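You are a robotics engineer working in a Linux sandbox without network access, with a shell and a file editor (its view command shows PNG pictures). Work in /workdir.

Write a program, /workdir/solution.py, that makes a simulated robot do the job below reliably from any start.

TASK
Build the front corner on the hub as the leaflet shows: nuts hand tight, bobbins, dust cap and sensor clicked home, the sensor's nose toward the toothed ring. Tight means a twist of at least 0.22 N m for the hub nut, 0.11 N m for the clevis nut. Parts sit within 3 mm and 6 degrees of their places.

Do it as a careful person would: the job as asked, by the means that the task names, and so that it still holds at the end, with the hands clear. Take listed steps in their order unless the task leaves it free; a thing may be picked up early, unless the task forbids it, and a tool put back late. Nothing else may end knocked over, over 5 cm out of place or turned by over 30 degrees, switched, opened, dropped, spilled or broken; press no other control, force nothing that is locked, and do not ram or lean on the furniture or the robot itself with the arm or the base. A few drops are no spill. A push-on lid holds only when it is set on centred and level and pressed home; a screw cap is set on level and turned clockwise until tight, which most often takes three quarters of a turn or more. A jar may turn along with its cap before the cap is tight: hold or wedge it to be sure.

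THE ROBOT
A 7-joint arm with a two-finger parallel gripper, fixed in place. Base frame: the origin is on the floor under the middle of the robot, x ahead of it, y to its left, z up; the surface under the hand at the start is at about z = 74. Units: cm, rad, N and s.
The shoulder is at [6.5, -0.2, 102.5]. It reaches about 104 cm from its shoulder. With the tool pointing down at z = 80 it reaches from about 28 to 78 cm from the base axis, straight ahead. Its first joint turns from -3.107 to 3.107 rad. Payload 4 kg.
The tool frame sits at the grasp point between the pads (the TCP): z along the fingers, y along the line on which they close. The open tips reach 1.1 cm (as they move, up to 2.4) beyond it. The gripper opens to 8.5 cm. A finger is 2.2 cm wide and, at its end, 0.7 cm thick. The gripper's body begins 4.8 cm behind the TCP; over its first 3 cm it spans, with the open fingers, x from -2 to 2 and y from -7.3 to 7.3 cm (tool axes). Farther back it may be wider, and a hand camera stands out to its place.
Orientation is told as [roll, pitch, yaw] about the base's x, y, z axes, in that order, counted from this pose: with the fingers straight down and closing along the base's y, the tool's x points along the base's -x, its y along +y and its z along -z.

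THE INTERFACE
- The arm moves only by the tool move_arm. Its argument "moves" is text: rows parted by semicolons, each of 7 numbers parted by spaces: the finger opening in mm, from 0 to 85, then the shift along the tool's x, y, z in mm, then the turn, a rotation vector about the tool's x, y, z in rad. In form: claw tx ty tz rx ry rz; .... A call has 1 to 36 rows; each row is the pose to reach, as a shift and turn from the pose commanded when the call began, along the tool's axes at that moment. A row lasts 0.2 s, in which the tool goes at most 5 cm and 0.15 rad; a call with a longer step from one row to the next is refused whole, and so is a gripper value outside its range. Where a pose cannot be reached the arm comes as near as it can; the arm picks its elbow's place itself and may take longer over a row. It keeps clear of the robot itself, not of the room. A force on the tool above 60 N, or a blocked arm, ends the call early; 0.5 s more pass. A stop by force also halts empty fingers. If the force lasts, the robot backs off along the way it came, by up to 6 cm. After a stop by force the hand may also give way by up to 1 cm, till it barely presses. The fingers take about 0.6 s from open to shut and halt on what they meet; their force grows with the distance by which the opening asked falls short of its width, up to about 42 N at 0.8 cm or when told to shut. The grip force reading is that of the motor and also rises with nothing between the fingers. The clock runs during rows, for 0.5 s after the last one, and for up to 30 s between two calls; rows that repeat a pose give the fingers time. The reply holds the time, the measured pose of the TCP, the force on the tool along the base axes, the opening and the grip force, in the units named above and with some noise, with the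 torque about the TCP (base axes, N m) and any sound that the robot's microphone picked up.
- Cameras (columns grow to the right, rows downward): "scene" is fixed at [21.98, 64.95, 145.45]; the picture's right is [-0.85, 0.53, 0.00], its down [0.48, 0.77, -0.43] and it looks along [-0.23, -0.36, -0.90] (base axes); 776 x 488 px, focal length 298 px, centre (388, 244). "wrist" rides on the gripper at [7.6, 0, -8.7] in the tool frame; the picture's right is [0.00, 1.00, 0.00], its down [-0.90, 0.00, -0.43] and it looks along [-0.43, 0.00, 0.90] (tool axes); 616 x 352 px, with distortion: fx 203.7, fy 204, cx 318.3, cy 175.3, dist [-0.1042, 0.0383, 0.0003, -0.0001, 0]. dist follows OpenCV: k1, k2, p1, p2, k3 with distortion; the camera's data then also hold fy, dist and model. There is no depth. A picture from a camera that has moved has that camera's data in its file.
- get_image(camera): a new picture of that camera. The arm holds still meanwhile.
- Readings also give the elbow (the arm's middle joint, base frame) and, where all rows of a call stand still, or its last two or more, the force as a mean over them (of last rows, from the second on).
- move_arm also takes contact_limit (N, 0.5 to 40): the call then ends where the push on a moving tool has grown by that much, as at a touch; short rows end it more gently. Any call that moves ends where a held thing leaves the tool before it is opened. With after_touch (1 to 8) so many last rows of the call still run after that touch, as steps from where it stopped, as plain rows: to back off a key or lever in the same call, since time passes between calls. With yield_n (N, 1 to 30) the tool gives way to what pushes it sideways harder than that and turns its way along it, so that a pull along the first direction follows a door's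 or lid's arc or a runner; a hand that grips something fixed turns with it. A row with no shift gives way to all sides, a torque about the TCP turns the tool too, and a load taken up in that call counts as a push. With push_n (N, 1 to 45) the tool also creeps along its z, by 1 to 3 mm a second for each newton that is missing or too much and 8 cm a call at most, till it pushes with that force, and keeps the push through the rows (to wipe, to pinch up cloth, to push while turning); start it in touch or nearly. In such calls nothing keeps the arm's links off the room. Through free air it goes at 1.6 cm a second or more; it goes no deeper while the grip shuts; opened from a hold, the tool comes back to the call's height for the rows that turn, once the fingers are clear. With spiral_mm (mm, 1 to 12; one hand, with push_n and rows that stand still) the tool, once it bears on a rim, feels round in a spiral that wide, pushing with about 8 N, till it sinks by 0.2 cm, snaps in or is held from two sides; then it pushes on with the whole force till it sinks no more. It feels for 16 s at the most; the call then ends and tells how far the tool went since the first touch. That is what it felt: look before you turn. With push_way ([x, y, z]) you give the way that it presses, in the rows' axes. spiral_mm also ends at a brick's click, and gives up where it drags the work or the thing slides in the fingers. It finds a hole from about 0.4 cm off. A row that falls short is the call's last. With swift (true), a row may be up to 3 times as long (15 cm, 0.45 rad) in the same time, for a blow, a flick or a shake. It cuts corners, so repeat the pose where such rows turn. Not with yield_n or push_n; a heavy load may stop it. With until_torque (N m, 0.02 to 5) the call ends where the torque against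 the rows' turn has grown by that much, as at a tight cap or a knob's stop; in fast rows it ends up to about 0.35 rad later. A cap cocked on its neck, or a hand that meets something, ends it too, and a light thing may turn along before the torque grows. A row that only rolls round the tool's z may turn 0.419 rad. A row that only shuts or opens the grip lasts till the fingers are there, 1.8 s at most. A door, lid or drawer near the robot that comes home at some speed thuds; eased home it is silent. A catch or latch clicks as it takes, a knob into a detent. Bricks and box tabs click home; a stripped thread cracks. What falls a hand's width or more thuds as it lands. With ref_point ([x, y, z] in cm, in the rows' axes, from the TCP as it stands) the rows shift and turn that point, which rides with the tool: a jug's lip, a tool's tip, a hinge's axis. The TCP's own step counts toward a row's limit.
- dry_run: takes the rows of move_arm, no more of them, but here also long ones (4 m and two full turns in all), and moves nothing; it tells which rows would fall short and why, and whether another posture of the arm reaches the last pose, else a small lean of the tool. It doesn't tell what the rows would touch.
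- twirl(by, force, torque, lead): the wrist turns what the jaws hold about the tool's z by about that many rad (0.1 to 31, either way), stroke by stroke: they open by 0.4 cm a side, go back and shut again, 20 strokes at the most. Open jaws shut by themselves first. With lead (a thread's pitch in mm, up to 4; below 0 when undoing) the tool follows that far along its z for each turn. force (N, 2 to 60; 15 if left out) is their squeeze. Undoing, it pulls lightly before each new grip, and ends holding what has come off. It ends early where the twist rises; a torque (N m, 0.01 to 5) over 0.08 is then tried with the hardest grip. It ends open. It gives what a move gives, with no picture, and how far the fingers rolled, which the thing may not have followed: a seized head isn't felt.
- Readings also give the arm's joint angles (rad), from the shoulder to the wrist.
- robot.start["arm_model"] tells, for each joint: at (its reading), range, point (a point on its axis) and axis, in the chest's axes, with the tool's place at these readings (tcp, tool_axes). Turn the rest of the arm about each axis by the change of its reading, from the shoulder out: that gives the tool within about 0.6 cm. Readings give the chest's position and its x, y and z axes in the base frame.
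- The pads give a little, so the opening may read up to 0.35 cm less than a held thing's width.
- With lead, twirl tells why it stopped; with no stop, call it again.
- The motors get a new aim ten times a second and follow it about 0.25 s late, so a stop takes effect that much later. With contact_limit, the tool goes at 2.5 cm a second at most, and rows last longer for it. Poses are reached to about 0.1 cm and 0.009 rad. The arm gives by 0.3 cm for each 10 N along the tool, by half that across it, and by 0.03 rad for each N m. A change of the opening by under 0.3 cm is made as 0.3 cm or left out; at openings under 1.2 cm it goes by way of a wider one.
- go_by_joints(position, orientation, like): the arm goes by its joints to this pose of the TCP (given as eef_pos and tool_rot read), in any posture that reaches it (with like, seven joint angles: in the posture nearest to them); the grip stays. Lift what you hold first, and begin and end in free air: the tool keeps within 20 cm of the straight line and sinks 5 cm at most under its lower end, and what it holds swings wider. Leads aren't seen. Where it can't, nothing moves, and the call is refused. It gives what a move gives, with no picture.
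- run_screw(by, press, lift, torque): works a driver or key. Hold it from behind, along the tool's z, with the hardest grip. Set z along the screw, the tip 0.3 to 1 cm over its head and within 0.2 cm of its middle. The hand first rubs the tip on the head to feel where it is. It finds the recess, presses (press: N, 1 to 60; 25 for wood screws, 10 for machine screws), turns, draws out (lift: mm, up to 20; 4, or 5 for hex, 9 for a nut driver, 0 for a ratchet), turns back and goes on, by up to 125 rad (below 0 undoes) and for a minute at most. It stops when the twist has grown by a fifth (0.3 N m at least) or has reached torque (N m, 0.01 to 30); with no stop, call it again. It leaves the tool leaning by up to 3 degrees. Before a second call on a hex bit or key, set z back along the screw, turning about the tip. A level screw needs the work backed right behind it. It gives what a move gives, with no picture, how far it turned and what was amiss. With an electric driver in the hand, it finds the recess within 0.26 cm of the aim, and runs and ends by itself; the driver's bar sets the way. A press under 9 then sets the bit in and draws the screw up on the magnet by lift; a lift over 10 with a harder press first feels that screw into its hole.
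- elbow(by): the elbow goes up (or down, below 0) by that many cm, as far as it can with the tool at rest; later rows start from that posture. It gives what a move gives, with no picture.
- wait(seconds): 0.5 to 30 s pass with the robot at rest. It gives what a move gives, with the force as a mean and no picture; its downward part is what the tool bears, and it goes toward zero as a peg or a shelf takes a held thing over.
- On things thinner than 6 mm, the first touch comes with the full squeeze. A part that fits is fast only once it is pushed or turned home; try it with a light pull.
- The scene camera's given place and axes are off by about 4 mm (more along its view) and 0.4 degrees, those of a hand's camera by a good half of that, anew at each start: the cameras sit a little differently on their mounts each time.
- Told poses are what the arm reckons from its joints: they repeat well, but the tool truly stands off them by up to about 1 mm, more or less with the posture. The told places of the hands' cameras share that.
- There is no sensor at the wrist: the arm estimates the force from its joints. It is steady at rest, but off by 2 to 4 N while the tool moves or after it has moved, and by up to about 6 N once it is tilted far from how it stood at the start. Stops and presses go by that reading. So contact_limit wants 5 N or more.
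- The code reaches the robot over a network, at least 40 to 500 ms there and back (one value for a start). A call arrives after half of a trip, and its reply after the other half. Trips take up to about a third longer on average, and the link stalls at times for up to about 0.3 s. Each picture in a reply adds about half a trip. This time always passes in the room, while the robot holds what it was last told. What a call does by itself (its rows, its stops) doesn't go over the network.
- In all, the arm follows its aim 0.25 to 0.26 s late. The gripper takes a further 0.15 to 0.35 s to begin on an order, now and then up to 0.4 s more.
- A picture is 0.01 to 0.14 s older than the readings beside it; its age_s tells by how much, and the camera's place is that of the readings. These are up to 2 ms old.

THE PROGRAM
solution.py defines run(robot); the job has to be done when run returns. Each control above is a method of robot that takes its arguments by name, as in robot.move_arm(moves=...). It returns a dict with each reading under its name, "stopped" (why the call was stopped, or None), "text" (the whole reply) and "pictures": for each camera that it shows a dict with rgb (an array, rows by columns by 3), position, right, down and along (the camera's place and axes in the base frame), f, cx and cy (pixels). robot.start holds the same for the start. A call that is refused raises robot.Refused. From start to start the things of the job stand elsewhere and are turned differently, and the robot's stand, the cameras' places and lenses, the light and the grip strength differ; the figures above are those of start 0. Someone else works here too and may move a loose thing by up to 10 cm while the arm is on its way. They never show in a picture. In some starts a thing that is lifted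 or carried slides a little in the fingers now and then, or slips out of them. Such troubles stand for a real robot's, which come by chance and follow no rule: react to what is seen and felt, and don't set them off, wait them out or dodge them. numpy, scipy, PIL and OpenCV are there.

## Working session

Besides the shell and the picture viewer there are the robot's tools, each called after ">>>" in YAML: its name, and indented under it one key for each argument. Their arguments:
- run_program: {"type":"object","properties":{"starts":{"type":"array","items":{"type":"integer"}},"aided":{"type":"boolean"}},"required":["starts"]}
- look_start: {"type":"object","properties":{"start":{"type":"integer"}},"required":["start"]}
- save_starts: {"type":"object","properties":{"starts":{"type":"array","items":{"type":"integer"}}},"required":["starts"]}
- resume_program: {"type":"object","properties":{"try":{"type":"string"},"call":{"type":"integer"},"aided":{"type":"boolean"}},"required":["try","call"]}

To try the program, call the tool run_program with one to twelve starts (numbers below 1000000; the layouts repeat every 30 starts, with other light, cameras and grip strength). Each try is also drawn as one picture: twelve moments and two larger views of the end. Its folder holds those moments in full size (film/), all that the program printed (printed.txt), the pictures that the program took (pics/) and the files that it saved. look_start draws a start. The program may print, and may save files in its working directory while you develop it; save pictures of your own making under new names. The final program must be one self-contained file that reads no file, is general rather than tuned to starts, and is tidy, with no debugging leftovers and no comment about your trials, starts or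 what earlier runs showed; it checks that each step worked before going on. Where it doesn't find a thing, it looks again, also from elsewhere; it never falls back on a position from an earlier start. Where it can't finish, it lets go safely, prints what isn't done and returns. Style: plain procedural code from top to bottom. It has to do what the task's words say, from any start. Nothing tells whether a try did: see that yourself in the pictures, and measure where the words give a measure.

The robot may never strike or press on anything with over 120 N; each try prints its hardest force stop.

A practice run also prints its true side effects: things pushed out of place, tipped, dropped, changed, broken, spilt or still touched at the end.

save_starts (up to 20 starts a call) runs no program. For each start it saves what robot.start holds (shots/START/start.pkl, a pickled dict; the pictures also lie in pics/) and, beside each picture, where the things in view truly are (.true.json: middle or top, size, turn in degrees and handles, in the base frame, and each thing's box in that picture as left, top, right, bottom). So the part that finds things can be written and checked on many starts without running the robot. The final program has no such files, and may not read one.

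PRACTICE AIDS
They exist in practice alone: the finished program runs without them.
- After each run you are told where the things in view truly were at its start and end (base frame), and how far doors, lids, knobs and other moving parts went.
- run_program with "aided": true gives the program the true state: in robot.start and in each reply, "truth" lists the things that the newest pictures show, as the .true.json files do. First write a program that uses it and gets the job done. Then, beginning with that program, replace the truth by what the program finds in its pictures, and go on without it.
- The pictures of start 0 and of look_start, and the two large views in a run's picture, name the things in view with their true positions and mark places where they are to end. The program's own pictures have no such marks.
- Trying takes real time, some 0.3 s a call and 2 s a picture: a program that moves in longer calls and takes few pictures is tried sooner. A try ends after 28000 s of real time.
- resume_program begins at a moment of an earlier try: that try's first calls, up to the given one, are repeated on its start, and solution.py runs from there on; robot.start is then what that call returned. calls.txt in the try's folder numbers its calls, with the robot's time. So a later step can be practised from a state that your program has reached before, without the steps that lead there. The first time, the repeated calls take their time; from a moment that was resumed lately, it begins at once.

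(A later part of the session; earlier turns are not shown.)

```bash
cd /workdir && cat src/70_pick.py src/80_place.py src/90_run.py
```

```text
# ---------------------------------------------------------------- taking a part

# The width between the pads, the height of the fingertips over the part's underside, and the
# directions, in the part's frame, in which the camera's side of the hand may point.
ANY_WAY, ON_FLATS, LENGTHWISE = range(0, 360, 15), range(30, 360, 60), (0, 180)
GRIPS = {
    'brake disc': (34.5, -4, ON_FLATS),
    'upright': (71.3, 17, [way + aside for way in LENGTHWISE for aside in (0, -15, 15, -30, 30)]),
    'bobbin': (19, 11.5, ANY_WAY),
    'shim': (66, -3, LENGTHWISE),
    'spacer': (38.7, 2, ANY_WAY),
    'hub nut': (41, 2, ON_FLATS),
    'dust cap': (32, 2, ANY_WAY),
    'clevis': (66, 2, LENGTHWISE),
    'seal ring': (50, 2.5, ANY_WAY),
    'toothed ring': (56, 2, ANY_WAY),
    'bearing': (55, 2, ANY_WAY),
    'sensor': (15.8, 16, LENGTHWISE),
    'clevis nut': (13.8, 2, ON_FLATS),
}
DISC_BAND = 72.75
SEAL_SQUEEZED = 43.0
SHALLOW = 1.0  # where the tips cannot pass a thin part's underside, they go this low and then bear on its support
IMPOSSIBLE = 100.0


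def room(things, tool, opening):
    """How far the hand in this pose, and on its way down to it, stays from these bodies, up to 12 mm."""
    points, least = apply(tool, hand_points(opening)), 12.0
    for model, T in things:
        if norm((T - tool)[:2, 3]) < 1.5 * model['reach'] + 130:
            x, y, z = apply(inv(T), points).T
            for shape, _, top, _ in model['layers']:
                least = np.min(shape(x, y)[z < top + 0.5], initial=least)
    return least


def grips_on(kind, T, tips):
    """The tool poses that grip a part: upright where the arm reaches, else tilted about the closing line."""
    width, _, ways = GRIPS[kind]
    for yaw in np.radians(ways):
        for aside in (-DISC_BAND, DISC_BAND) if kind == 'brake disc' else (0,):
            middle = flat(*T[:3, 3], yaw_of(T) + yaw) @ flat(y=aside)
            for tilt in np.arange(0, 0.1 if kind == 'brake disc' else 0.8, 0.03):
                corner = tips + 11 * np.sin(tilt) * np.sign(tips)
                tool = middle @ hand_at((5 * np.tan(tilt), 0, corner), 0, tilt) @ flat(z=-tip_reach(width))
                if reachable(tool):
                    yield tool
                    break


def awkwardness(tool, opening, things):
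    cramped = 12 - room(things, tool, opening)
    return (wrist_turn(tool) ** 2 / 3 + 6 * lean_of(tool) + cramped ** 2 / 12
            + IMPOSSIBLE * (not reachable(tool) or cramped > 14.5))


def seatings(job, step, held):
    """The tool poses that would put a part, held like this, on its seat."""
    repeats = KINDS[step['kind']][1] or 24
    return [job[step['base']] @ step['seat'] @ flat(yaw=2 * PI * k / repeats) @ inv(held) for k in range(repeats)]


def plan_seating(job, step, held):
    """The least awkward tool pose that seats a held part, and how awkward it is."""
    best, opening = (np.inf, None), GRIPS[step['kind']][0] + 4
    rim = MODELS[step['kind']]['points'][::8] * (1.3, 1.3, 1)
    for tool in sorted(seatings(job, step, held), key=lambda tool: abs(wrist_turn(tool))):
        if wrist_turn(tool) ** 2 / 3 < best[0]:
            cost = awkwardness(shifted(tool, (step['short'] + 5) * UP), opening, job['fixtures'])
            hover = shifted(tool, (step['entry'] + 3) * UP)
            cost += 10 * hidden(apply(hover @ held, rim), (hover @ CAMERA_ON_TOOL)[:3, 3], job['fixtures'][:1]).mean()
            best = min(best, (cost, tool), key=lambda plan: plan[0])
    return best


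def plan_grip(job, part, step):
    """The tool pose and the opening for taking a part so that it can also be seated."""
    kind, things, plans = part['kind'], obstacles(job, part), []
    width, deep, _ = GRIPS[kind]
    for tips in {deep, max(deep, SHALLOW)}:
        for tool in grips_on(kind, part['pose'], tips) if part['pose'][2, 3] + tips > job['bench'] - 1 else ():
            cost = norm((tool - job['tool'])[:2, 3]) / 100 + abs(wrap(yaw_of(tool) - yaw_of(job['tool']))) / 2
            for play in (16, 8):
                opening = min(width + play, 85)
                plans.append((awkwardness(tool, opening, things) + cost + 16 / play + 20 * (tips > deep), tool, opening))
    if not plans:
        raise Setback(f'the {kind} is out of reach')
    best = np.inf, None, None
    for cost, tool, opening in sorted(plans, key=lambda plan: plan[0]):
        if cost < best[0]:
            cost += min(plan_seating(job, step, inv(tool) @ part['pose'])[0], IMPOSSIBLE / 2)
            best = min(best, (cost, tool, opening), key=lambda plan: plan[0])
    dbg('    plan', kind, round(best[0], 1), 'lean', round(lean_of(best[1]), 2), best[2])  # DEV
    return best[1:]


def look_closely(job, part):
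    """Measures a loose part anew from the present pose."""
    view = look(job)
    found = sightings(part['kind'], view, part['pose'][:3, 3], 110, job['fixtures'] + loose_bodies(job, part))
    dbg('    close', part['kind'], [(round(s, 2), twist_between(part['pose'], T).round(2)) for s, T in found[:2]])  # DEV
    if not found or found[0][0] < 0.4:
        job['mistaken'].append(part)
        raise Setback(f"the {part['kind']} is not where it was seen")
    part['pose'] = found[0][1]
    view['fits'].append((part['kind'], part['pose']))  # DEV


def take(job, part, step):
    """Grips a loose part. job['held'] is then its pose in the tool's frame."""
    kind = part['kind']
    tool, job['claw'] = plan_grip(job, part, step)
    for _ in range(4):
        travel(job, shifted(tool, 55 * UP))
        look_closely(job, part)
        before, (tool, job['claw']) = tool, plan_grip(job, part, step)
        if norm((tool - before)[:3, 3]) < 10 and abs(wrap(yaw_of(tool) - yaw_of(before))) < 0.6:
            break
    move(job, shifted(tool, 50 * UP), shifted(tool, 35 * UP))
    move(job, shifted(tool, 22 * UP), step=10)
    shallow = GRIPS[kind][1] < 0 < apply(tool, (0, 0, tip_reach(GRIPS[kind][0])))[2] - part['pose'][2, 3]
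    lower(job, job['tool'][2, 3] - tool[2, 3] + 3 * shallow, 8)
    dbg('    miss', twist_between(tool, job['tool']) * [1, 1, 1, 1e3, 1e3, 1e3])  # DEV
    if job['tool'][2, 3] > tool[2, 3] + 3:
        raise Setback(f'the fingers met something on their way to the {kind}')
    set_claw(job, SEAL_SQUEEZED if kind == 'seal ring' else 0)
    if not gripping(job, kind):
        raise Setback(f'the fingers did not close well on the {kind}')
    job['held'] = inv(tool) @ part['pose']
    job['held'][[0, 2], 3] = (inv(job['tool']) @ part['pose'])[[0, 2], 3]
    job['loose'], job['taken'] = [other for other in job['loose'] if other is not part], part


def gripping(job, kind):
    width = GRIPS[kind][0]
    return (SEAL_SQUEEZED if kind == 'seal ring' else width) - 5 < job['opening'] < width + 3


def measure_held(job, kind, view):
    """Finds how the part lies in the fingers now; it may have slid or turned between the pads."""
    model, held = MODELS[kind], job['held']
    if kind == 'seal ring':
        shape, *rest = model['layers'][0]
        model = body(30, (lambda x, y: shape(x / 1.02, y * GRIPS[kind][0] / job['opening']), *rest))
        held = held @ flat(yaw=yaw_of(held))
    own = [dict(view, camera=inv(view['tool']) @ view['camera'])]
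    loosely, closely = (4, 0.5, 2, 0.02, 0.15, 0.2), (2, 0.4, 0.3, 0.005, 0.008, 0.1)
    seen, agreement = fit(model, held, own, loosely)
    if agreement < 0.85:
        slides = [pose((x, 0, 15), (0, turn, 0)) @ flat(z=-15) for x in (-12, -6, 0, 6, 12) for turn in (-0.3, 0, 0.3)]
        guesses = [slide @ held for slide in slides] + [held @ flat(yaw=turn) for turn in (-0.2, 0.2)]
        seen, agreement = max((fit(model, guess, own, loosely) for guess in guesses), key=lambda result: result[1])
    change = twist_between(held, seen)
    dbg('    held', kind, round(agreement, 2), change * [1, 1, 1, 1e3, 1e3, 1e3], seen[:3, 3])  # DEV
    view['fits'].append((kind, view['tool'] @ seen)); view['held'] = held  # DEV
    if agreement < 0.6 or not gripping(job, kind):
        raise Setback(f'the {kind} is not in the fingers as it was')
    unslid, support = fit(model, nudged(held, change * (0, 0, 0, 0, 0, 1)), own, closely, 2.5)
    dbg('      closely', round(support, 2), twist_between(held, unslid) * [1, 1, 1, 1e3, 1e3, 1e3])  # DEV
    return unslid if support > agreement - 0.08 and norm((unslid - held)[:3, 3]) < 1.2 else seen


def let_go(job, kind):
    """Opens the fingers a little and draws them up past the part."""
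    set_claw(job, GRIPS[kind][0] + (4.5 if kind == 'brake disc' else 8))
    away = (job['aim'] - job['aim'] @ job['held'])[:3, 3] * (1, 1, 0) * 0.03 * (kind == 'brake disc')
    job['held'] = None
    move(job, shifted(job['aim'], away + 5 * UP), shifted(job['aim'], away + 28 * UP), step=10)


def free_place(job, kind):
    """A pose on the bare bench, well within the arm's reach, at which the held part can be laid down."""
    things, grip = obstacles(job), inv(job['held'])
    places = [job['hub'] @ flat(along, outward, 0, yaw) for along in range(-400, 560, 30)
              for outward in range(-180, 121, 30) for yaw in np.arange(0, 2 * PI, PI / 8)]
    for T in sorted(places, key=lambda T: abs(norm(T[:2, 3] - SHOULDER[:2]) - 500) / 50 + wrist_turn(T @ grip) ** 2):
        rim = apply(T, MODELS[kind]['points'])
        if (apply(inv(job['hub']), rim)[:, 1].min() > -205 and not covered(things, rim, 20).any()
                and awkwardness(T @ grip, 85, things) < 8):
            return T
    return job['taken']['pose']


def lay_down(job, kind):
    """Puts the held part back on its rest, or else on the bench, to be taken anew."""
    place = job['taken']['pose'] if kind in RESTS else free_place(job, kind)
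    travel(job, shifted(place @ inv(job['held']), 45 * UP))
    job['held'] = measure_held(job, kind, look(job))
    settle(job, shifted(place @ inv(job['held']), 16 * UP), job['held'])
    lower(job, 20)
    let_go(job, kind)
    job['loose'].insert(0, dict(kind=kind, pose=place))


# ---------------------------------------------------------------- fitting a part

PALM_OVER_SPINDLE = 88.0  # the TCP's least height over the bench while the spindle is between the fingers


def measure_base(job, step, view, hiding):
    """The pose of what the part is fitted to, as this very view shows it."""
    model = MODELS.get(step['base'], HUB)
    others = [thing for thing in job['fixtures'] if thing[0] is not model and thing[0] is not LEAFLET]
    seen, agreement = fit(model, job[step['base']], [view], (1, 1, 0.2, 0, 0, 0.01), 2.5, others + hiding)
    dbg('    base', round(agreement, 2), (twist_between(pose(), inv(job[step['base']]) @ seen) * [1, 1, 1, 1e3, 1e3, 1e3])[[0, 1, 2, 5]])  # DEV
    view['fits'].append((step['base'], seen))  # DEV
    return seen if agreement > 0.6 else job[step['base']]


def line_up(job, step):
    """Brings the held part just above where it engages. Returns the tool pose that would seat it."""
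    kind = step['kind']
    tightest = pose((110, 0, 13) if kind == 'upright' else (0, 0, 0))
    for turn in range(5):
        view = look(job)
        held = measure_held(job, kind, view)
        if norm((held - job['held'])[:3, 3]) > 1.5 or norm(twist_between(job['held'], held)[3:5]) > 0.06:
            job['held'] = held
        seen = {**job, step['base']: measure_base(job, step, view, [(MODELS[kind], view['tool'] @ held)])}
        tool = min(seatings(seen, step, held), key=lambda T: norm(twist_between(job['tool'], T)[3:]))
        if awkwardness(shifted(tool, (step['short'] + 5) * UP), job['opening'] + 4, job['fixtures']) >= IMPOSSIBLE:
            raise Setback(f'the {kind} cannot be fitted the way it is held')
        if kind == 'brake disc':
            tips = flat(z=held[2, 3])  # leaning outward keeps the hand's knuckle off the spindle
            tool = tool @ tips @ pose(turn=(-0.02 * np.sign(held[1, 3]), 0, 0)) @ inv(tips)
        goal = shifted(tool, (step['entry'] + 3) * UP)
        miss = twist_between(goal @ held @ tightest, job['tool'] @ held @ tightest)
        dbg('    off', miss * [1, 1, 1, 1e3, 1e3, 1e3])  # DEV
        if norm(miss[:2]) < 0.4 + 0.1 * turn and abs(miss[2]) < 1.5 and norm(miss[3:]) < 0.02:
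            break
        if settle(job, goal, held @ tightest) and norm(miss[3:]) < 0.03 and kind != 'brake disc':
            break
    return tool, held


def slide_on(job, step, tool, feeling):
    """Lowers the lined-up part, if need be feeling for the way in. Tells whether it went on."""
    floor = job['bench'] + PALM_OVER_SPINDLE * (step['kind'] != 'bobbin')
    enough = max(tool[2, 3] + step['short'], floor)
    for limit in (6, 10):
        if job['tool'][2, 3] > enough + 1.5:
            lower(job, job['aim'][2, 3] - max(enough - 4, floor), limit)
            dbg('    left', round(job['tool'][2, 3] - enough, 1))  # DEV
    if feeling and job['tool'][2, 3] > enough + 1.5:
        send(job, [job['aim']] * 4, push_n=8, spiral_mm=3)
        dbg('    left', round(job['tool'][2, 3] - enough, 1))  # DEV
        send(job, [job['tool']] * 2)
        if job['tool'][2, 3] > enough + 1.5:
            return slide_on(job, step, tool, False)
    return job['tool'][2, 3] < enough + 1.5


def put_on(job, step):
    """Brings the held part onto its seat, or as far as it goes without a push or a turn. Returns the seat."""
    kind = step['kind']
    cost, tool = plan_seating(job, step, job['held'])
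    if cost >= IMPOSSIBLE:
        raise Setback(f'the {kind} has to be taken another way')
    travel(job, shifted(tool, (step['entry'] + 18) * UP), 24 if kind == 'brake disc' else 42)
    job['clicked'] = False
    for attempt in range(4):
        tool, held = line_up(job, step)
        if kind == 'brake disc' or slide_on(job, step, tool, attempt > 0):
            return tool @ held
        move(job, shifted(job['tool'], (tool - job['tool'])[2, 3] * UP + (step['entry'] + 15) * UP), step=8)
    raise Setback(f'the {kind} does not go on')


def click_home(job, step, seat):
    """Presses on the part's top with shut fingers until it clicks."""
    kind = step['kind']
    tool = hand_at(seat[:3, 3] + (MODELS[kind]['height'] + tip_reach(0)) * UP, yaw_of(job['aim']))
    set_claw(job, 0)
    move(job, shifted(tool, 6 * UP), step=10)
    lower(job, 10)
    dbg('    top at', round(job['tool'][2, 3] - tool[2, 3], 1))  # DEV
    if abs(job['tool'][2, 3] - tool[2, 3] - 1) < 3:
        for force in (20, 33, 45):
            if not job['clicked']:
                send(job, [job['aim']] * 6, push_n=force)
        for _ in range(3):
            if not job['clicked']:
                send(job, [shifted(job['aim'], -2 * UP)] * 3)
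    dbg('    top at', round(job['tool'][2, 3] - tool[2, 3], 1))  # DEV
    move(job, shifted(tool, 10 * UP), step=15)
    if not job['clicked']:
        raise Setback(f'the {kind} did not click')


def screw_down(job, step, seat):
    """Runs the nut down from the top of its thread and tightens it."""
    kind = step['kind']
    (pitch, torque), (width, tips, _) = THREADS[kind], GRIPS[kind]
    set_claw(job, width + 8)
    job['held'], left = None, step['short']
    for _ in range(8):
        tool = hand_at(seat[:3, 3] + (max(left, 0) + tips + tip_reach(width)) * UP, yaw_of(job['tool']))
        send(job, [shifted(tool, 3 * UP)] * 2 + [tool] * 3)
        reply = note(job, job['robot'].twirl(by=10 * PI / 3, force=15, torque=torque, lead=pitch))
        job['claw'], left = job['opening'], left - reply['fingers rolled'] * pitch / (2 * PI)
        dbg('    left', round(left, 2))  # DEV
        if reply['stopped']:
            break
    job['claw'] = width + 20
    send(job, [job['aim']] * 3 + [shifted(job['aim'], rise * UP) for rise in (8, 20, 50, 90)])
    take_posture(job, hand_at(job['aim'][:3, 3], bearing_of(seat[:3, 3])))
    if 'torque asked' not in (reply['stopped'] or ''):
        raise Setback(f'the {kind} did not come tight')


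def inspect(job, step, expected):
    """Looks whether the part sits on its seat. Returns its pose."""
    kind, seat = step['kind'], job[step['base']] @ step['seat']
    job['claw'] = 85 if kind == 'brake disc' else max(job['claw'], 45)
    move(job, shifted(job['aim'], (max(seat[2, 3] + 85, job['bench'] + 165) - job['aim'][2, 3]) * UP))
    view = look(job)
    turns = (0, 0.35, 0.7) if kind in THREADS else (0,)
    seen, agreement = max((fit(MODELS[kind], expected @ flat(z=z, yaw=yaw), [view], (0.7, 0.7, 3, 0.02, 0.02, 0.15), 4,
                               job['fixtures']) for z in (0, 4, 8) for yaw in turns), key=lambda result: result[1])
    off = apply(inv(seat), seen[:3, 3])
    dbg('RES', kind, round(agreement, 2), off, 'lean', round(lean_of(seen), 3), 'yaw', round(wrap(yaw_of(inv(seat) @ seen), 2 * PI / (KINDS[kind][1] or 1)), 3))  # DEV
    view['fits'].append((kind, seen))  # DEV
    allowed = 2.5 + 6 * (kind in ('seal ring', 'bearing'))  # the next part presses these down
    turned = abs(wrap(yaw_of(inv(seat) @ seen))) * (kind == 'sensor')
    if agreement < 0.6 or norm(off) > allowed or max(lean_of(seen), turned) > 0.08:
        if agreement > 0.6 and norm(off) < allowed + 1.5: dbg('DOUBT'); return seen  # DEV
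        raise Setback(f'the {kind} does not sit on its seat')
    return seen


# ---------------------------------------------------------------- the job

def prepare(job):
    """Measures the hub and the camera, and finds the parts."""
    views = circle_hub(job)
    calibrate(job, views)
    job['fixtures'] = [(HUB, job['hub'])]
    bench_views = survey(job)
    calibrate(job, views + bench_views)
    job['fixtures'] = [(HUB, job['hub'])] + spot_leaflet(job, bench_views[3:])
    take_stock(job, bench_views)


def find_part(job, kind):
    if not any(part['kind'] == kind for part in job['loose']):
        take_stock(job, survey(job))
    for part in job['loose']:
        if part['kind'] == kind:
            return part
    raise Setback(f'no {kind} is to be seen')


def fit_part(job, step):
    kind = step['kind']
    take(job, find_part(job, kind), step)
    seat = put_on(job, step)
    if kind in THREADS:
        screw_down(job, step, seat)
    else:
        let_go(job, kind)
    if kind in CLICKING:
        click_home(job, step, seat)
    seen = inspect(job, step, seat)
    job['fixtures'].append((MODELS[kind], seen))
    if kind == 'upright':
        job['upright'] = flat(*seen[:2, 3], seat[2, 3], yaw_of(seen))


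def regroup(job, kind):
    """After a setback: lays down a part that is still in the hand, or else forgets where the parts lay."""
    if job['held'] is not None and gripping(job, kind):
        lay_down(job, kind)
    else:
        job['held'], job['loose'] = None, []
        set_claw(job, job['opening'] + 8)
        move(job, shifted(job['tool'], 30 * UP), step=10)
        job['claw'] = 85


def do_step(job, step):
    for attempt in range(3):
        try:
            if attempt:
                regroup(job, step['kind'])
            return fit_part(job, step)
        except (Setback, job['robot'].Refused) as trouble:
            print(f'Setback: {trouble}.')
            dbg('SETBACK', trouble); look(job)  # DEV
    if step['kind'] in ('bobbin', 'sensor', 'dust cap', 'clevis nut'): job['held'] = None; return dbg('NOTE skipped')  # DEV
    raise Setback(f"the {step['kind']} could not be fitted")


def park(job):
    """Takes the open hand up and clear of the work."""
    job['claw'] = 85
    travel(job, hand_at(apply(job['hub'], (0, -90, 260)), yaw_of(job['hub']) + PI / 2))


def run(robot):
    job = {'robot': robot, 'arm': robot.start['arm_model'], 'claw': 85, 'mount': pose(), 'camera shifts': [],
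           'joint errors': np.zeros(7), 'to do': list(STEPS), 'loose': [], 'mistaken': [], 'rests': [],
           'surveys': 0, 'held': None, 'clicked': False}
    try:
        note(job, robot.start)
        prepare(job)
        while job['to do']:
            if snap(job, str(len(STEPS) - len(job['to do'])) + ' ' + job['to do'][0]['kind']): break  # DEV
            do_step(job, job['to do'][0])
            job['to do'].pop(0)
        park(job)
    except (Setback, robot.Refused) as trouble:
        print(f'Stopped: {trouble}.')
    print('Not fitted: ' + ', '.join(step['kind'] for step in job['to do']) if job['to do'] else 'All parts are fitted.')
```

```bash
cd /workdir && cat dev/devlog.py dev/e21.py dev/t16.py dev/mk.py R; cat dev/sub.py
```

```text
import pickle, sys, os, time, base64
np.set_printoptions(suppress=True, linewidth=220, precision=2, legacy='1.25')
T0 = time.time(); KEPT = []; LOG = open('log.txt', 'w'); CALLS = [0]; STATES = {}
def dbg(*a): print(*a, file=LOG, flush=True)
def where():
    f = sys._getframe(2); names = []
    while f and f.f_code.co_name != 'run' and len(names) < 6:
        names.append(f.f_code.co_name); f = f.f_back
    return '<'.join([n for n in names if n not in ('note', 'send', 'look')][:2])
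def log(job, r):
    known = ('clock', 'eef_pos', 'tool_rot', 'wrist_force', 'ft_torque', 'width', 'grip_force', 'joint', 'elbow:', 'chest', 'mean force')
    extra = ' | '.join(l for l in r['text'].split('\n') if not l.startswith(known))
    extra = extra.replace("the force on the tool changed by as much as was asked; the commanded pose now lies on the row's line, as far along as the tool got", 'touch')
    H = inv(job['hub']) if 'hub' in job else pose()
    f = lambda v, n=1: ','.join(f'{x:.{n}f}' for x in v)
    dbg(f"  #{CALLS[0]} t={r['clock']:.0f} {where()} p={f(apply(H, job['tool'][:3, 3]))} w={wrist_turn(job['tool']):.2f} F={f(H[:3, :3] @ r['wrist_force'])} M={f(H[:3, :3] @ r['ft_torque'], 2)} o={r['width'] * 10:.1f} g={r['grip_force']:.0f} q3={r['joint angles'][2]:.1f} {extra}")
    CALLS[0] += 1
def keep(job, view):
    dbg(f"  #{CALLS[0]} picture {len(KEPT)} {where()}"); CALLS[0] += 1
    view['tag'] = where(); view['fits'] = []; KEPT.append(view)
def dump(job=None):
    out = [{k: (cv2.imencode('.png', x.astype(np.uint8))[1] if k in ('image', 'clear') else x) for k, x in v.items() if k not in ('tints',)} for v in KEPT]
    pickle.dump(out, open('views.pkl', 'wb')); pickle.dump(STATES, open('states.pkl', 'wb'))
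def named():
    return dict(MODELS, hub=HUB, leaflet=LEAFLET, **{'rest ' + k: m for k, m in RESTS.items()})
def snap(job, name, **extra):
    ids = {id(m): k for k, m in named().items()}
    s = {k: v for k, v in job.items() if k not in ('robot', 'reply')}
    for k in ('fixtures', 'rests'): s[k] = [(ids[id(m)], T) for m, T in s[k]]
    s.update(extra); s['calls'] = CALLS[0]
    STATES[name] = pickle.dumps(s); dbg(f'== {name}: resume at call {CALLS[0] - 1} real {time.time() - T0:.0f}')
    return int(name.split()[0]) >= globals().get('STOP', 99)
def restore(robot, blob):
    job = pickle.loads(base64.b64decode(blob)); job['robot'] = robot; aim = job['aim']; CALLS[0] = job['calls'] - 1
    for k in ('fixtures', 'rests'): job[k] = [(named()[n], T) for n, T in job[k]]
    note(job, robot.start)
    if norm((aim - job['tool'])[:3, 3]) < 1: job['aim'] = aim
    return job
_prepare = prepare
def prepare(job):
    if 'BLOB' not in globals(): return _prepare(job)
    job.update(restore(job['robot'], BLOB)); job['to do'] = STEPS[len(STEPS) - len(job['to do']):]
_run = run
def run(robot):
    try: _run(robot)
    except Setback as e:
        import traceback; dbg(traceback.format_exc()); print('SETBACK', e)
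    finally: dump()
def do_step(job, step):
    rng = np.random.default_rng(int(job['hub'][0, 3] * 10)); truths = []
    for kind in ['bobbin', 'bobbin', 'bobbin', 'sensor', 'clevis nut', 'clevis nut', 'seal ring', 'dust cap', 'spacer', 'brake disc']:
        step = [s for s in STEPS if s['kind'] == kind][0]; job['upright'] = job['hub'] @ flat(z=62)
        try:
            take(job, find_part(job, kind), step)
            goal = shifted(plan_seating(job, step, job['held'])[1], (step['entry'] + 18) * UP)
            rows = []; real = globals()['drive']; globals()['drive'] = lambda j, r, g: rows.extend(r)
            travel(job, goal, 24 if kind == 'brake disc' else 42); globals()['drive'] = real
            k = int(len(rows) * rng.uniform(0.3, 0.75)) if kind != 'brake disc' else 9; rows = [within_reach(T) for T in rows[:k + 5]][:36]
            w = min(GRIPS[kind][0] + 6, 85); begin = job['aim']
            text = '; '.join(' '.join(f'{v:.5f}' for v in np.r_[job['claw'] if i < k else w, twist_between(pose(), inv(begin) @ T)]) for i, T in enumerate(rows))
            note(job, job['robot'].move_arm(moves=text)); job['held'] = None; job['claw'] = w
        except Setback as e:
            print(e); job['held'] = None; set_claw(job, job['opening'] + 8)
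    job['claw'] = 85; job['surveys'] = 0
    snap(job, '1 dropped'); survey(job)
    for along in (-280, 50, 380):
        move(job, overhead(apply(job['hub'], (along, -30, 0)), yaw_of(job['hub']) + PI / 2, 260, 0.3))
        truths += job['robot'].get_image(camera='wrist')['truth']['things'] if isinstance(job['robot'].start['truth'], dict) else job['robot'].get_image(camera='wrist')['truth']
    pickle.dump(truths, open('truths.pkl', 'wb')); done = []
    for t in truths:
        c = np.multiply(t['centre'], 10)
        if (t.get('tilt', 0) > 3 or 'brake disc' in t['name']) and all(norm(c - d) > 3 for d in done):
            done.append(c); print(t['name'], apply(inv(job['hub']), c).round(), t['tilt'], t['yaw'], 'views from', len(KEPT))
            reach = 90 if 'disc' in t['name'] else 15; out = bearing_of(c); h = 150 + 1.2 * reach
            for back, aside in ((0, 0.65), (0.5, 0), (0, -0.65)):
                T = hand_at(c + (h - 86) * UP + h * (aside * heading(out + PI / 2) - back * heading(out)), out)
                travel(job, shifted(T, rise_over(job['fixtures'], apply(T, hand_points(85))) * UP)); look(job)['truth'] = t
    raise Setback('done')
exec(open('dev/env.py').read()); withdev('src/65_search.py')
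import time
ims=[]
for r in ('038_start3','038_start5'):
    V=loadviews(r); job=loadjob(r,1)
    for i in range(27,len(V),3):
        t=V[i]['truth']; kind=KIND[t['name']]; c=np.multiply(t['centre'],10); job['lost at']=c+(60,0,0); t0=time.time()
        P=likely_places(job,kind,V[21:27],obstacles(job)); k=int(np.argmin([norm(p-c) for p in P])) if P else None
        print(kind,'true',apply(inv(job['hub']),c).round(1),t['tilt'],'rank',k,'of',len(P),None if k is None else (P[k]-c).round(),round(time.time()-t0,1)); t0=time.time()
        examine(job,kind,V[i:i+3],P[k] if P and norm(P[k]-c)<40 else c+(5,5,5)); print('   ',round(time.time()-t0,1))
        ims+= [overlay(v,[(MODELS[kind],v['fits'][-1][1])],None,(170,170)) for v in V[i:i+3]]
sheet(ims,9)
# python dev/mk.py run state script : solution.py that resumes from a snapshot
import sys, pickle, base64, glob, os
run = (glob.glob(f'runs/{sys.argv[1]}') or sorted(glob.glob(f'runs/{sys.argv[1]}*')))[-1]
blob = [b for k, b in pickle.load(open(run + '/states.pkl', 'rb')).items() if sys.argv[2] in (k, k.split()[0])][0]
open('/tmp/blob.py', 'w').write(f'BLOB = {base64.b64encode(blob)!r}\n')
os.system('bash build.sh dev /tmp/blob.py ' + ' '.join(sys.argv[3:]))
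print('try', os.path.basename(run), 'call', pickle.loads(blob)['calls'] - 1)
#!/bin/bash
# R run : one line per step for each try of that run
python3 - "$@" <<'P'
import sys,glob,re
for d in sorted(glob.glob(f'runs/{sys.argv[1]}*')):
    print('#####',d); out=[]; t=''
    for l in open(d+'/log.txt'):
        l=l.rstrip()
        if m:=re.match(r'  #(\d+) t=(\d+)',l): t=m[1]
        nums=lambda s:[float(x) for x in re.search(r'\[(.*?)\]',s)[1].split()]
        if l.startswith('== '): out.append('\n'+l[3:].split(':')[0]+':')
        elif m:=re.match(r'    close .*?\[\((\d\.\d+)',l): out.append('c'+m[1]) if float(m[1])<.6 else 0
        elif l.startswith('    held'):
            c=nums(l); a=float(re.search(r' (\d\.\d+) \[',l)[1])
            out.append(f'H{a}[{c[0]:.1f} {c[2]:.1f} {c[4]:.0f} {c[5]:.0f}]' if a<.85 or max(map(abs,c[:3]))>1.2 or max(map(abs,c[3:]))>50 else 'h')
        elif l.startswith('      closely') and out[-1][0]=='H': out.append(f'({l.split()[1]} {nums(l)[0]:.1f})')
        elif l.startswith('    left'): out.append('L'+l.split()[1])
        elif l.startswith('    top at'): out.append('T'+l.split()[2])
        elif l.startswith('RES'):
            c=nums(l); a=re.search(r' (\d\.\d+) \[',l)[1]; m=re.search(r'lean (\S+) yaw (\S+)',l)
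            out.append(f'={a}({c[0]:.1f} {c[1]:.1f} {c[2]:.1f})'+(f' lean{m[1]}' if float(m[1])>.025 else '')+(f' yaw{m[2]}' if 'sensor' in l or 'disc' in l else ''))
        elif l.startswith(('SETBACK','DOUBT','NOTE')): out.append(f'#{t} '+l)
        elif 'heard' in l: out.append(re.search(r'heard: ([^|]*)',l)[1].strip())
        if l.startswith('  #') and 'left the tool' not in l and 'stopped' in l and 'touch' not in l and 'torque asked' not in l: out.append(f'#{t} <'+l[l.index('stopped'):][:70]+'>')
    print(' '.join(out).strip()); print(t,[l for l in open(d+'/log.txt') if l.startswith('== ')][-1].split('call')[1].strip())
P
def sub(f,*pairs):
    s=open(f).read()
    for a,b in zip(pairs[::2],pairs[1::2]):
        assert s.count(a)==1,(f,a,s.count(a)); s=s.replace(a,b)
    open(f,'w').write(s)
```

```bash
cd /workdir && cat dev/env.py dev/util.py dev/t15.py; ls runs | tail -20; ./R 037 | head -70
```

```text
import glob
for _f in sorted(glob.glob('src/*.py')): exec(compile(''.join(l if not l.rstrip().endswith('# DEV') else '\n' for l in open(_f)), _f, 'exec'))
exec(open('dev/util.py').read())
import pickle, sys, glob
np.set_printoptions(suppress=True, linewidth=200, precision=2)
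NOM = np.eye(4); _s, _c = 0.43077, 0.90246
NOM[:3, :3] = np.array([[0, 1, 0], [-_c, 0, -_s], [-_s, 0, _c]]).T; NOM[:3, 3] = (75.8, 0, -86.5)
def mkview(p, mount=None, off=0):
    T = np.eye(4); T[:3, :3] = Rotation.from_matrix(np.c_[p['right'], p['down'], p['along']]).as_matrix(); T[:3, 3] = np.array(p['position']) * 10 - off
    v = dict(told=T, tool=T @ inv(NOM), camera=T if mount is None else T @ mount, image=p['rgb'].astype(np.float32), focal=np.array([p['f'], p['fy']]), centre=np.array([p['cx'], p['cy']]), dist=np.array(p['dist']), tag=p.get('tag'), opening=p['width'] * 10)
    v['clear'] = clear_of_hand(v, p['width'] * 10)
    return v
def overlay(v, items, sc=3, size=None, others=()):
    px = [project(v, apply(T, m['points'][showing(m, T, v, others)])) for m, T in items]
    allp = np.vstack(px) if px and sum(map(len, px)) else np.array([[318., 175]])
    c = (allp.min(0) + allp.max(0)) / 2
    if size is None: size = ((allp.max(0) - allp.min(0) + 20) * sc).astype(int)
    if sc is None: sc = min(6, min(np.array(size) / (allp.max(0) - allp.min(0) + 24)))
    M = np.array([[sc, 0, size[0] / 2 - c[0] * sc], [0, sc, size[1] / 2 - c[1] * sc]])
    im = cv2.warpAffine(np.clip(v['image'], 0, 255).astype(np.uint8)[:, :, ::-1].copy(), M, tuple(int(s) for s in size), flags=cv2.INTER_CUBIC)
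    for k, q in enumerate(px):
        for u in q: cv2.circle(im, tuple(np.rint((u * sc + M[:, 2]) * 16).astype(int)), 10, ((0, 255, 0), (255, 255, 0), (255, 0, 255))[k % 3], -1, cv2.LINE_AA, 4)
    return im
def sheet(ims, cols, f='view/a.jpg'):
    h = max(i.shape[0] for i in ims); w = max(i.shape[1] for i in ims)
    ims = [cv2.copyMakeBorder(i, 0, h - i.shape[0], 0, w - i.shape[1], 0) for i in ims]
    while len(ims) % cols: ims.append(ims[0] * 0)
    cv2.imwrite(f, np.vstack([np.hstack(ims[i:i + cols]) for i in range(0, len(ims), cols)]), [1, 92])
def loadviews(run):
    V = pickle.load(open(rundir(run) + '/views.pkl', 'rb'))
    for v in V: v['image'] = cv2.imdecode(v['image'], -1).astype(np.float32); v['clear'] = cv2.imdecode(v['clear'], -1)
    return V
def dbg(*a): print(*a)
import re, json
KIND = {'floating brake disc': 'brake disc', 'seal ring': 'seal ring', 'wheel bearing': 'bearing', 'bearing spacer': 'spacer', 'front upright': 'upright', 'toothed speed ring': 'toothed ring', 'camber shim': 'shim', 'ball joint clevis': 'clevis', 'drive bobbin': 'bobbin', 'hub nut': 'hub nut', 'dust cap': 'dust cap', 'speed sensor': 'sensor', 'clevis nut': 'clevis nut'}
def hubof(run):
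    line = [l for l in open(rundir(run) + '/log.txt') if l.startswith('hub')][0]
    n = [float(x) for x in re.findall(r'-?\d+\.?\d*', line)]
    return flat(*n[:3], np.radians(n[3]))
def truth(s):
    out = {}
    for f in glob.glob(f'shots/{s % 30}/pics/*.true.json'):
        for t in json.load(open(f))['things']:
            out[(t['name'], tuple(t['centre']))] = t
    res = []
    for t in out.values():
        k = KIND.get(t['name'], t['name'])
        res.append((k, flat(t['centre'][0] * 10, t['centre'][1] * 10, t['foot_top_z'][0] * 10, np.radians(t['yaw'])) @ flat({'upright': -13, 'clevis': 15.4, 'sensor': 3.3}.get(k, 0))))
    return res

def rundir(run):
    return (glob.glob(f'runs/{run}') or sorted(glob.glob(f'runs/{run}*')))[-1]
SURVEYS = ['008_start0'] + [f'009_start{s}' for s in (3,5,8,9,10,11,23,24,25,27,28,29)]
def loadjob(run, name):
    S = pickle.load(open(rundir(run) + '/states.pkl', 'rb')); job = pickle.loads([b for k, b in S.items() if k.split()[0] == str(name)][0])
    M = dict(MODELS, hub=HUB, leaflet=LEAFLET, **{'rest ' + k: m for k, m in RESTS.items()})
    for k in ('fixtures', 'rests'): job[k] = [(M[n], T) for n, T in job[k]]
    return job
def withdev(*files):
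    for f in files: exec(compile(open(f).read(), f, 'exec'), globals())
exec(open('dev/env.py').read())
import time
for s in (1,2,3,10):
    S=pickle.load(open(f'runs/033_start{s}/states.pkl','rb'))
    for name in list(S)[:1 if s!=2 else 8]:
        job=pickle.loads(S[name]); M=dict(MODELS,hub=HUB,leaflet=LEAFLET,**{'rest '+k:m for k,m in RESTS.items()})
        for k in ('fixtures','rests'): job[k]=[(M[n],T) for n,T in job[k]]
        step=STEPS[int(name.split()[0])]; part=find_part(job,step['kind']); t=time.time()
        tool,op=plan_grip(job,part,step); t1=time.time()
        job.update(aim=tool,tool=tool,held=inv(tool)@part['pose'],taken=part,opening=GRIPS[step['kind']][0],claw=0); job['loose']=[p for p in job['loose'] if p is not part]
        c,seat=plan_seating(job,step,job['held']); t2=time.time()
        def drive(job,rows,goal): 
            g=np.array([twist_between(a,b) for a,b in zip([job['aim']]+rows,rows+[goal])])
            print('   ',len(rows),'max',norm(g[:,:3]).max().round(1),norm(g[:,3:]).max().round(3),[int(T[2,3]-job['bench']) for T in rows])
        print(s,name,'lean',round(lean_of(tool),2),'w',round(wrist_turn(tool),2),op,'seat',round(c,1),round(wrist_turn(seat),2))
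        travel(job,shifted(seat,(step['entry']+18)*UP),30 if 'disc' in name else 42); print('    t',round(t1-t,2),round(t2-t1,2),round(time.time()-t2,2))
033_start10
033_start2
033_start3
034_start1
034_start10
034_start2
034_start4
035_start1
035_start3
035_start4
036_start1
036_start3
037_start10
037_start2
037_start29
037_start4
038_start1
038_start3
038_start4
038_start5
##### runs/037_start10
0 brake disc: h h h =0.99(1.4 0.3 0.4) yaw0.002 
1 bobbin: H0.93[-0.5 1.4 -5 -1] (0.91 0.4) L0.3 T1.5 snap T0.4 =0.88(-0.2 -0.0 0.1) 
2 bobbin: H0.96[-0.7 1.8 -2 0] (0.96 0.4) snap L-0.6 T0.7 T0.7 =1.0(-0.3 -0.1 0.2) 
3 bobbin: h L0.3 T1.6 snap T0.5 =0.98(-0.3 -0.1 0.2) 
4 bobbin: H0.93[-0.7 1.7 4 -0] (0.93 0.3) L0.7 T2.0 snap T0.7 =1.0(0.0 -0.0 -0.0) 
5 bobbin: h L0.2 T1.7 snap T0.4 =0.99(-0.2 -0.0 0.0) 
6 bobbin: H0.95[-0.5 1.5 4 -0] (0.95 0.4) h L0.8 snap T1.3 T1.3 =0.97(-0.6 0.3 1.4) 
7 seal ring: h L-4.5 =0.98(-0.6 -0.8 -1.7) 
8 bearing: h L-2.7 =1.0(-0.2 -0.3 -3.2) 
9 spacer: h L-0.0 =0.85(-0.0 0.5 0.2) 
10 upright: c0.52 #213 SETBACK the upright has to be taken another way h c0.34 #221 SETBACK the upright is not where it was seen c0.36 #238 SETBACK the upright is not where it was seen
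238 207 real 484
##### runs/037_start2
0 brake disc: h h =1.0(0.2 0.4 0.1) yaw0.009 
1 bobbin: #46 SETBACK the bobbin slipped out of the fingers H0.91[-0.9 1.4 -4 -1] (0.92 -0.0) h L0.6 T1.5 snap T0.2 =0.89(-0.1 0.1 1.4) 
2 bobbin: h L0.3 T1.6 snap T0.0 =1.0(-0.1 0.1 0.4) 
3 bobbin: h L1.0 T1.4 snap T0.3 =0.97(-0.3 0.1 0.5) 
4 bobbin: H0.94[-0.8 1.2 -8 1] (0.95 0.0) L0.8 T1.8 snap T0.4 =0.98(-0.7 -0.4 2.0) 
5 bobbin: H0.91[-0.8 2.5 -7 -0] (0.96 0.8) L2.1 L1.9 H0.85[-0.3 2.4 18 -2] (0.88 1.0) H0.96[0.4 1.9 38 7] (0.99 1.1) L2.0 L1.7 L2.0 L2.0 L1.8 h H0.99[-0.4 1.9 -2 -0] (1.0 0.8) L1.5 L1.5 L2.0 L1.9 L1.6 H0.92[1.3 0.4 28 -14] (0.89 1.1) H0.99[0.2 1.6 23 4] (1.0 0.9) L1.5 L1.3 T1.3 snap T0.2 =0.93(-0.1 -0.1 1.2) 
6 bobbin: c0.33 #200 SETBACK the bobbin is not where it was seen c0.36 #217 SETBACK the bobbin is not where it was seen c0.27 #234 SETBACK the bobbin is not where it was seen #234 NOTE skipped 
7 seal ring: h L-3.7 =0.99(-0.2 -0.8 -1.1) 
8 bearing: h L-1.7 =1.0(-0.0 -0.0 -0.6) 
9 spacer: h L0.3 =0.91(-0.2 0.5 1.7) lean0.033 
10 upright: h L10.4 L-0.3 =0.99(-0.4 0.6 -0.5) 
11 bearing: h L-0.3 =1.0(-0.3 0.1 4.5) lean0.042 
12 toothed ring: h L3.2 L3.1 H0.93[-0.6 -0.3 -61 9] (0.93 -0.2) H0.94[-0.8 -0.0 -68 8] (0.93 -0.2) L3.9 L3.8 L0.0 =0.93(0.0 -0.1 -0.3) 
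13 hub nut: h L-0.5 L3.8 L1.3 L0.33 =0.96(0.1 -0.1 -0.1) 
14 dust cap: h L3.6 L-0.3 T1.3 snap T-0.4 =1.0(0.0 -0.1 -1.3) 
15 sensor: h L-0.5 T1.2 snap T-0.2 =0.94(0.2 0.2 0.4) yaw0.03 
16 shim: h L-1.8 =0.88(0.5 -0.8 -0.7) 
17 clevis: H0.81[0.0 -0.4 -5 7] (0.81 -0.3) L-1.7 =0.88(0.5 0.7 -0.5) 
18 clevis nut:
425 424 real 1203
##### runs/037_start29
0 brake disc: #30 SETBACK the brake disc slipped out of the fingers h h =0.99(1.0 0.4 -0.2) yaw0.007 
1 bobbin: h L0.6 T1.5 snap T0.3 =0.95(-0.1 0.2 0.9) 
2 bobbin: H0.94[-0.8 1.4 2 -0] (0.94 0.0) L0.9 T1.8 snap T0.4 =0.99(-0.5 -0.0 1.1) 
3 bobbin: h L0.9 T1.7 snap T0.1 =0.97(-0.2 0.0 0.8) 
4 bobbin: h L0.7 T1.7 snap T0.3 =1.0(-0.2 0.1 0.2) 
5 bobbin: h L0.2 snap T0.2 T0.2 =0.89(0.2 -0.2 2.0) 
6 bobbin: h L0.4 T1.7 snap T0.4 =0.98(-0.5 0.1 1.2) 
7 seal ring: h L-4.1 =1.0(-0.4 -1.0 -2.1) 
8 bearing: h h L-3.8 =1.0(0.4 -0.7 -3.8) 
9 spacer: h L-3.2 =0.83(-0.3 -0.2 0.4) lean0.029 
10 upright: c0.59 H0.96[-1.3 -0.4 -40 14] (0.96 -1.3) H0.96[-1.3 -0.4 -40 15] (0.96 -1.3) L0.1 =0.98(-0.0 0.7 0.1) 
11 bearing: h L-0.6 =1.0(-0.1 -0.3 -0.1) 
12 toothed ring: c0.57 h L-0.2 =0.87(0.2 0.1 -0.7) 
13 hub nut: h L-0.6 L3.8 L1.3 L0.29 =0.96(-0.1 0.4 0.4) 
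14 dust cap: h L-0.9 T1.0 snap T-0.6 =0.98(-0.1 -0.3 -1.6) 
15 sensor: h h h L0.0 T0.9 snap T-0.2 =0.98(-0.1 -0.6 -0.1) yaw-0.023 
16 shim: h L-2.2 =0.95(0.9 -0.5 -0.5) 
17 clevis: h L-1.6 =0.98(0.8 -0.2 -1.1) 
18 clevis nut:
363 362 real 996
##### runs/037_start4
0 brake disc: c0.57 h h =0.99(-0.9 0.3 0.1) yaw0.006 
1 bobbin: h snap L-0.4 T0.3 T0.3 =0.89(0.1 -0.1 1.4) 
2 bobbin: h L1.1 T1.6 snap T0.2 =0.97(-0.7 0.0 1.3) 
3 bobbin: h L0.7 T1.5 snap T0.0 =0.92(-0.1 -0.3 2.0) 
4 bobbin: h L0.7 T1.4 snap T-0.0 =1.0(-0.6 0.4 1.0) 
5 bobbin: h L0.9 T1.3 snap T-0.1 =0.9(0.2 -0.5 2.7) #135 DOUBT 
6 bobbin: h L0.7 T1.5 snap T0.3 =0.98(-0.3 0.3 1.6) 
7 seal ring: h L-4.1 =1.0(0.2 -0.2 -1.3) 
8 bearing: h L-1.7 =1.0(0.2 0.0 -0.4) 
9 spacer: h L0.3 =0.88(-0.2 0.9 2.2) lean0.028 
10 upright: h L-0.1 =0.99(-0.1 0.7 -0.4) 
11 bearing: h L-0.6 =1.0(0.0 -0.1 -0.0) 
12 toothed ring: h L0.1 =0.79(-0.4 -0.2 -1.3) 
13 hub nut: h L-0.1 L3.8 L1.3 L0.37 =0.88(0.0 0.0 0.5) 
```

```bash
cd /workdir && grep -h "    plan" runs/03[2-8]*/log.txt | awk '{k=$2; for(i=3;i<=NF;i++) if($i=="lean") c=$(i-1); if(c>25) print}' | sort | uniq -c | sort -rn | head -20; grep -h "close clevis nut" runs/*/log.txt | cut -c1-120 | head -12; grep -h "^clevis nut\|^seal\|^sensor" runs/03[78]*/log.txt | cut -c1-160; cat dev/lint.py
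```

```text
      1     plan upright 57.6 lean 0.45 85
      1     plan upright 54.0 lean 0.45 85
      1     plan brake disc 31.2 lean 0.09 50.5
      1     plan brake disc 29.5 lean 0.09 50.5
    close clevis nut [(0.89, array([ 0.59,  0.6 , -0.02,  0.  , -0.  , -0.04]))]
    close clevis nut [(0.92, array([-0.05,  0.03, -0.13, -0.  , -0.  ,  0.24])), (0.81, array([-18.22,  65.06,  -0.02,  
    close clevis nut [(0.92, array([ 0.11,  0.01, -0.16,  0.  , -0.  , -0.14])), (0.33, array([-16.65, 107.7 ,  -0.02,  
    close clevis nut [(0.91, array([ 0.3 , -0.23, -0.28,  0.  , -0.  , -0.95])), (0.14, array([67.79, 50.63, -0.03, -0. 
    close clevis nut [(0.64, array([ 0.36,  0.88, -0.03, -0.  , -0.  ,  0.78])), (0.13, array([-74.49,  43.62,   0.05,  
    close clevis nut [(0.9, array([ 0.02, -0.1 , -0.11, -0.  ,  0.  , -0.98])), (0.11, array([-38.14,   3.39,   0.02,   
    close clevis nut [(0.69, array([-0.2 ,  0.15, -0.07,  0.  , -0.  ,  1.02])), (0.23, array([112.35, 104.48,   0.11,  
    close clevis nut [(0.81, array([ 2.63, -0.59,  0.04, -0.  ,  0.  , -0.7 ])), (0.08, array([-58.67,  96.9 ,   0.02,  
    close clevis nut [(0.75, array([ 0.83, -0.  , -0.19, -0.  , -0.  ,  0.1 ])), (0.06, array([104.28, 119.95,  -0.  ,  
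    close clevis nut [(0.84, array([ 0.96,  0.35,  0.  , -0.  ,  0.  , -0.84]))]
    close clevis nut [(0.93, array([ 0.06,  0.17, -0.13,  0.  , -0.  ,  0.15]))]
    close clevis nut [(0.92, array([ 0.21,  0.17, -0.1 ,  0.  , -0.  , -0.32]))]
seal ring [(0.8, -223, -151), (0.44, -223, -151), (0.41, 121, -146), (0.27, 120, -144), (0.07, 281, -43)]
sensor [(0.81, 214, 7), (0.41, 214, 7), (0.2, 634, -151), (0.19, -132, -4), (0.16, 193, 3), (0.15, -172, -220), (0.14, 643, 114), (0.14, -185, -8)]
clevis nut [(0.86, 422, -173), (0.74, 472, -74), (0.59, 471, -74), (0.18, -310, -108), (0.15, -310, 0), (0.15, 643, -142), (0.14, 230, 2), (0.14, 191, -12)]
seal ring []
sensor [(0.97, 213, 7), (0.78, 214, 7), (0.42, 214, 7), (0.17, -133, 26), (0.17, 165, 73), (0.14, 189, 5), (0.14, -173, 12), (0.14, -147, 41)]
clevis nut [(0.88, 422, -173), (0.68, 472, -74), (0.56, 472, -74), (0.51, -365, -176), (0.5, -410, -137), (0.49, -407, -179), (0.38, -367, -135), (0.14, 237, -5
seal ring [(0.79, -216, -170), (0.41, -217, -170), (0.41, 167, -131), (0.28, 166, -132), (0.1, 39, -148)]
sensor [(1.15, 290, -58), (1.04, 289, -58), (0.93, 289, -58), (0.19, 258, -222), (0.18, -156, -225), (0.14, 30, -150), (0.12, -179, -222), (0.1, -183, 15)]
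clevis nut [(0.91, 353, -185), (0.91, 316, -131), (0.67, 315, -130), (0.33, 306, -129), (0.17, -285, 9), (0.15, -313, -90), (0.15, 303, -30), (0.14, 642, -140)]
seal ring [(0.77, -216, -169), (0.37, 166, -130), (0.2, 166, -128), (0.09, 268, -145), (0.02, 669, 42)]
sensor [(1.17, 289, -58), (0.74, 289, -58), (0.25, -82, -226), (0.23, 7, -144), (0.2, 164, 73), (0.15, -124, 35), (0.11, -258, -36), (0.09, -146, 71)]
clevis nut [(0.88, 353, -185), (0.78, 316, -130), (0.74, 315, -130), (0.46, -365, -129), (0.34, 342, -181), (0.23, 305, -129), (0.2, -311, -93), (0.18, 269, -78
seal ring [(0.79, -217, -170), (0.79, -216, -169), (0.42, 165, -130), (0.35, 167, -131), (0.08, 262, -146), (0.04, -633, 76), (0.01, -638, -110)]
sensor [(1.11, 289, -58), (1.08, 289, -58), (0.18, 232, -143), (0.18, 206, -220), (0.15, 267, -66), (0.13, -225, -224), (0.12, -41, -228), (0.1, 58, -224)]
clevis nut [(0.87, 353, -185), (0.74, 316, -130), (0.46, -351, -169), (0.45, -404, -142), (0.43, -392, -182), (0.39, -364, -129), (0.19, -268, -58), (0.17, 300,
seal ring [(0.78, -216, -170), (0.38, 168, -131), (0.34, -217, -170), (0.26, 166, -129), (0.08, 259, -147)]
sensor [(1.14, 290, -58), (1.03, 289, -58), (0.93, 289, -58), (0.24, 258, -221), (0.22, -155, -225), (0.17, 24, -124), (0.14, -264, -37), (0.12, 642, 44)]
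clevis nut [(0.88, 353, -185), (0.88, 316, -130), (0.67, 315, -130), (0.48, -392, -182), (0.45, -352, -169), (0.42, -365, -129), (0.41, -405, -142), (0.29, 305,
seal ring [(0.83, -170, -94), (0.5, -170, -94), (0.38, 140, -175)]
sensor [(1.21, 250, -59), (0.98, 249, -59), (0.16, -134, 4), (0.13, -189, 6), (0.12, 232, -71), (0.11, 363, -219), (0.11, 271, -222), (0.1, -154, -227)]
clevis nut [(0.73, 397, -132), (0.68, 428, -42), (0.67, 428, -43), (0.14, 277, -58), (0.14, -340, 12), (0.14, 239, -85), (0.12, -341, 45), (0.11, -226, -229)]
seal ring [(0.84, -170, -94), (0.61, -170, -94), (0.38, 139, -175)]
sensor [(1.2, 249, -59), (0.83, 249, -59), (0.17, 231, -71), (0.16, 61, -130), (0.14, -192, 144), (0.13, -89, -225), (0.12, 328, -221), (0.11, -178, 124)]
clevis nut [(0.8, 428, -43), (0.71, 398, -132), (0.71, 428, -42), (0.14, 224, -49), (0.13, -334, -53), (0.12, 239, -84), (0.12, -176, -229), (0.11, 646, -131)]
seal ring [(0.82, -177, -129), (0.78, -177, -128), (0.37, 146, -165), (0.22, 146, -164), (0.04, 242, -63)]
sensor [(0.8, 182, 32), (0.23, -59, 151), (0.22, 158, 42), (0.21, 632, -151), (0.15, -174, -218), (0.15, -271, -217), (0.13, -25, -218), (0.12, -39, 126)]
clevis nut [(0.75, 365, -103), (0.75, 365, -103), (0.74, 434, -96), (0.72, 433, -96), (0.21, 196, 30), (0.2, 168, 56), (0.18, 210, 43), (0.16, 154, 30)]
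seal ring [(0.86, -185, -108), (0.82, -184, -107), (0.34, 106, -150), (0.16, 108, -149), (0.07, 264, -153)]
sensor [(1.04, 284, -30), (0.93, 284, -30), (0.84, 285, -30), (0.2, 634, -150), (0.19, -170, -222), (0.17, -180, 61), (0.16, -31, -156), (0.14, 1, -145)]
clevis nut [(0.82, 343, -9), (0.3, 343, -8), (0.27, 429, -61), (0.23, 431, -59), (0.19, 645, -135), (0.15, 270, -53), (0.13, -5, -229), (0.12, -355, 14)]
seal ring [(0.82, -229, -157), (0.42, -230, -157), (0.35, 149, -167), (0.34, 150, -167), (0.1, 232, -44), (0.07, 247, -43)]
sensor [(1.21, 212, 66), (0.75, 213, 65), (0.21, 634, -152), (0.19, 191, 68), (0.17, -62, -154), (0.15, 642, 40), (0.15, 6, -159), (0.14, -103, -230)]
clevis nut [(0.6, 455, -70), (0.5, 368, -64), (0.31, 455, -69), (0.28, 368, -63), (0.18, 187, 55), (0.14, 643, -140), (0.13, -240, -229), (0.13, 195, 64)]
seal ring [(0.82, -177, -129), (0.77, -177, -128), (0.38, 146, -165), (0.36, 143, -163), (0.08, 242, -61)]
sensor [(0.76, 181, 32), (0.2, 157, 42), (0.18, -25, -218), (0.17, -59, 152), (0.16, -272, -217), (0.16, 632, -150), (0.14, 72, -220), (0.13, -174, -218)]
clevis nut [(0.8, 365, -103), (0.79, 365, -103), (0.73, 434, -96), (0.68, 433, -96), (0.25, 196, 30), (0.18, 168, 56), (0.18, 154, 29), (0.17, -250, -228)]
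seal ring [(0.81, -159, -132), (0.8, -159, -132), (0.36, 42, -146), (0.11, 240, -146), (0.09, 230, -150), (0.05, 479, -79)]
sensor [(1.2, 272, -36), (0.84, 272, -36), (0.34, 272, -36), (0.28, -161, -220), (0.18, -11, -219), (0.16, 635, -151), (0.15, -84, -110), (0.14, -358, -96)]
clevis nut [(0.93, 427, -187), (0.68, 322, 17), (0.24, 277, -13), (0.22, 324, 6), (0.19, -346, -80), (0.18, 295, -19), (0.18, 244, -48), (0.16, -249, -115)]
import symtable, builtins, re
src = open('solution.py').read(); top = symtable.symtable(src, 's', 'exec')
known = {s.get_name() for s in top.get_symbols() if s.is_assigned() or s.is_imported()}; used = {s.get_name() for s in top.get_symbols() if s.is_referenced()}
def walk(t):
    for s in t.get_symbols():
        if s.is_global() and s.is_referenced():
            used.add(s.get_name())
            if s.get_name() not in known and not hasattr(builtins, s.get_name()) and s.get_name() != 'BLOB': print('UNDEFINED', s.get_name(), 'in', t.get_name())
    for c in t.get_children(): walk(c)
walk(top)
if 'def dbg' not in src:
    print('unused:', known - used - {'run'}, 'long:', [i + 1 for i, l in enumerate(src.split('\n')) if len(l) > 120])
```

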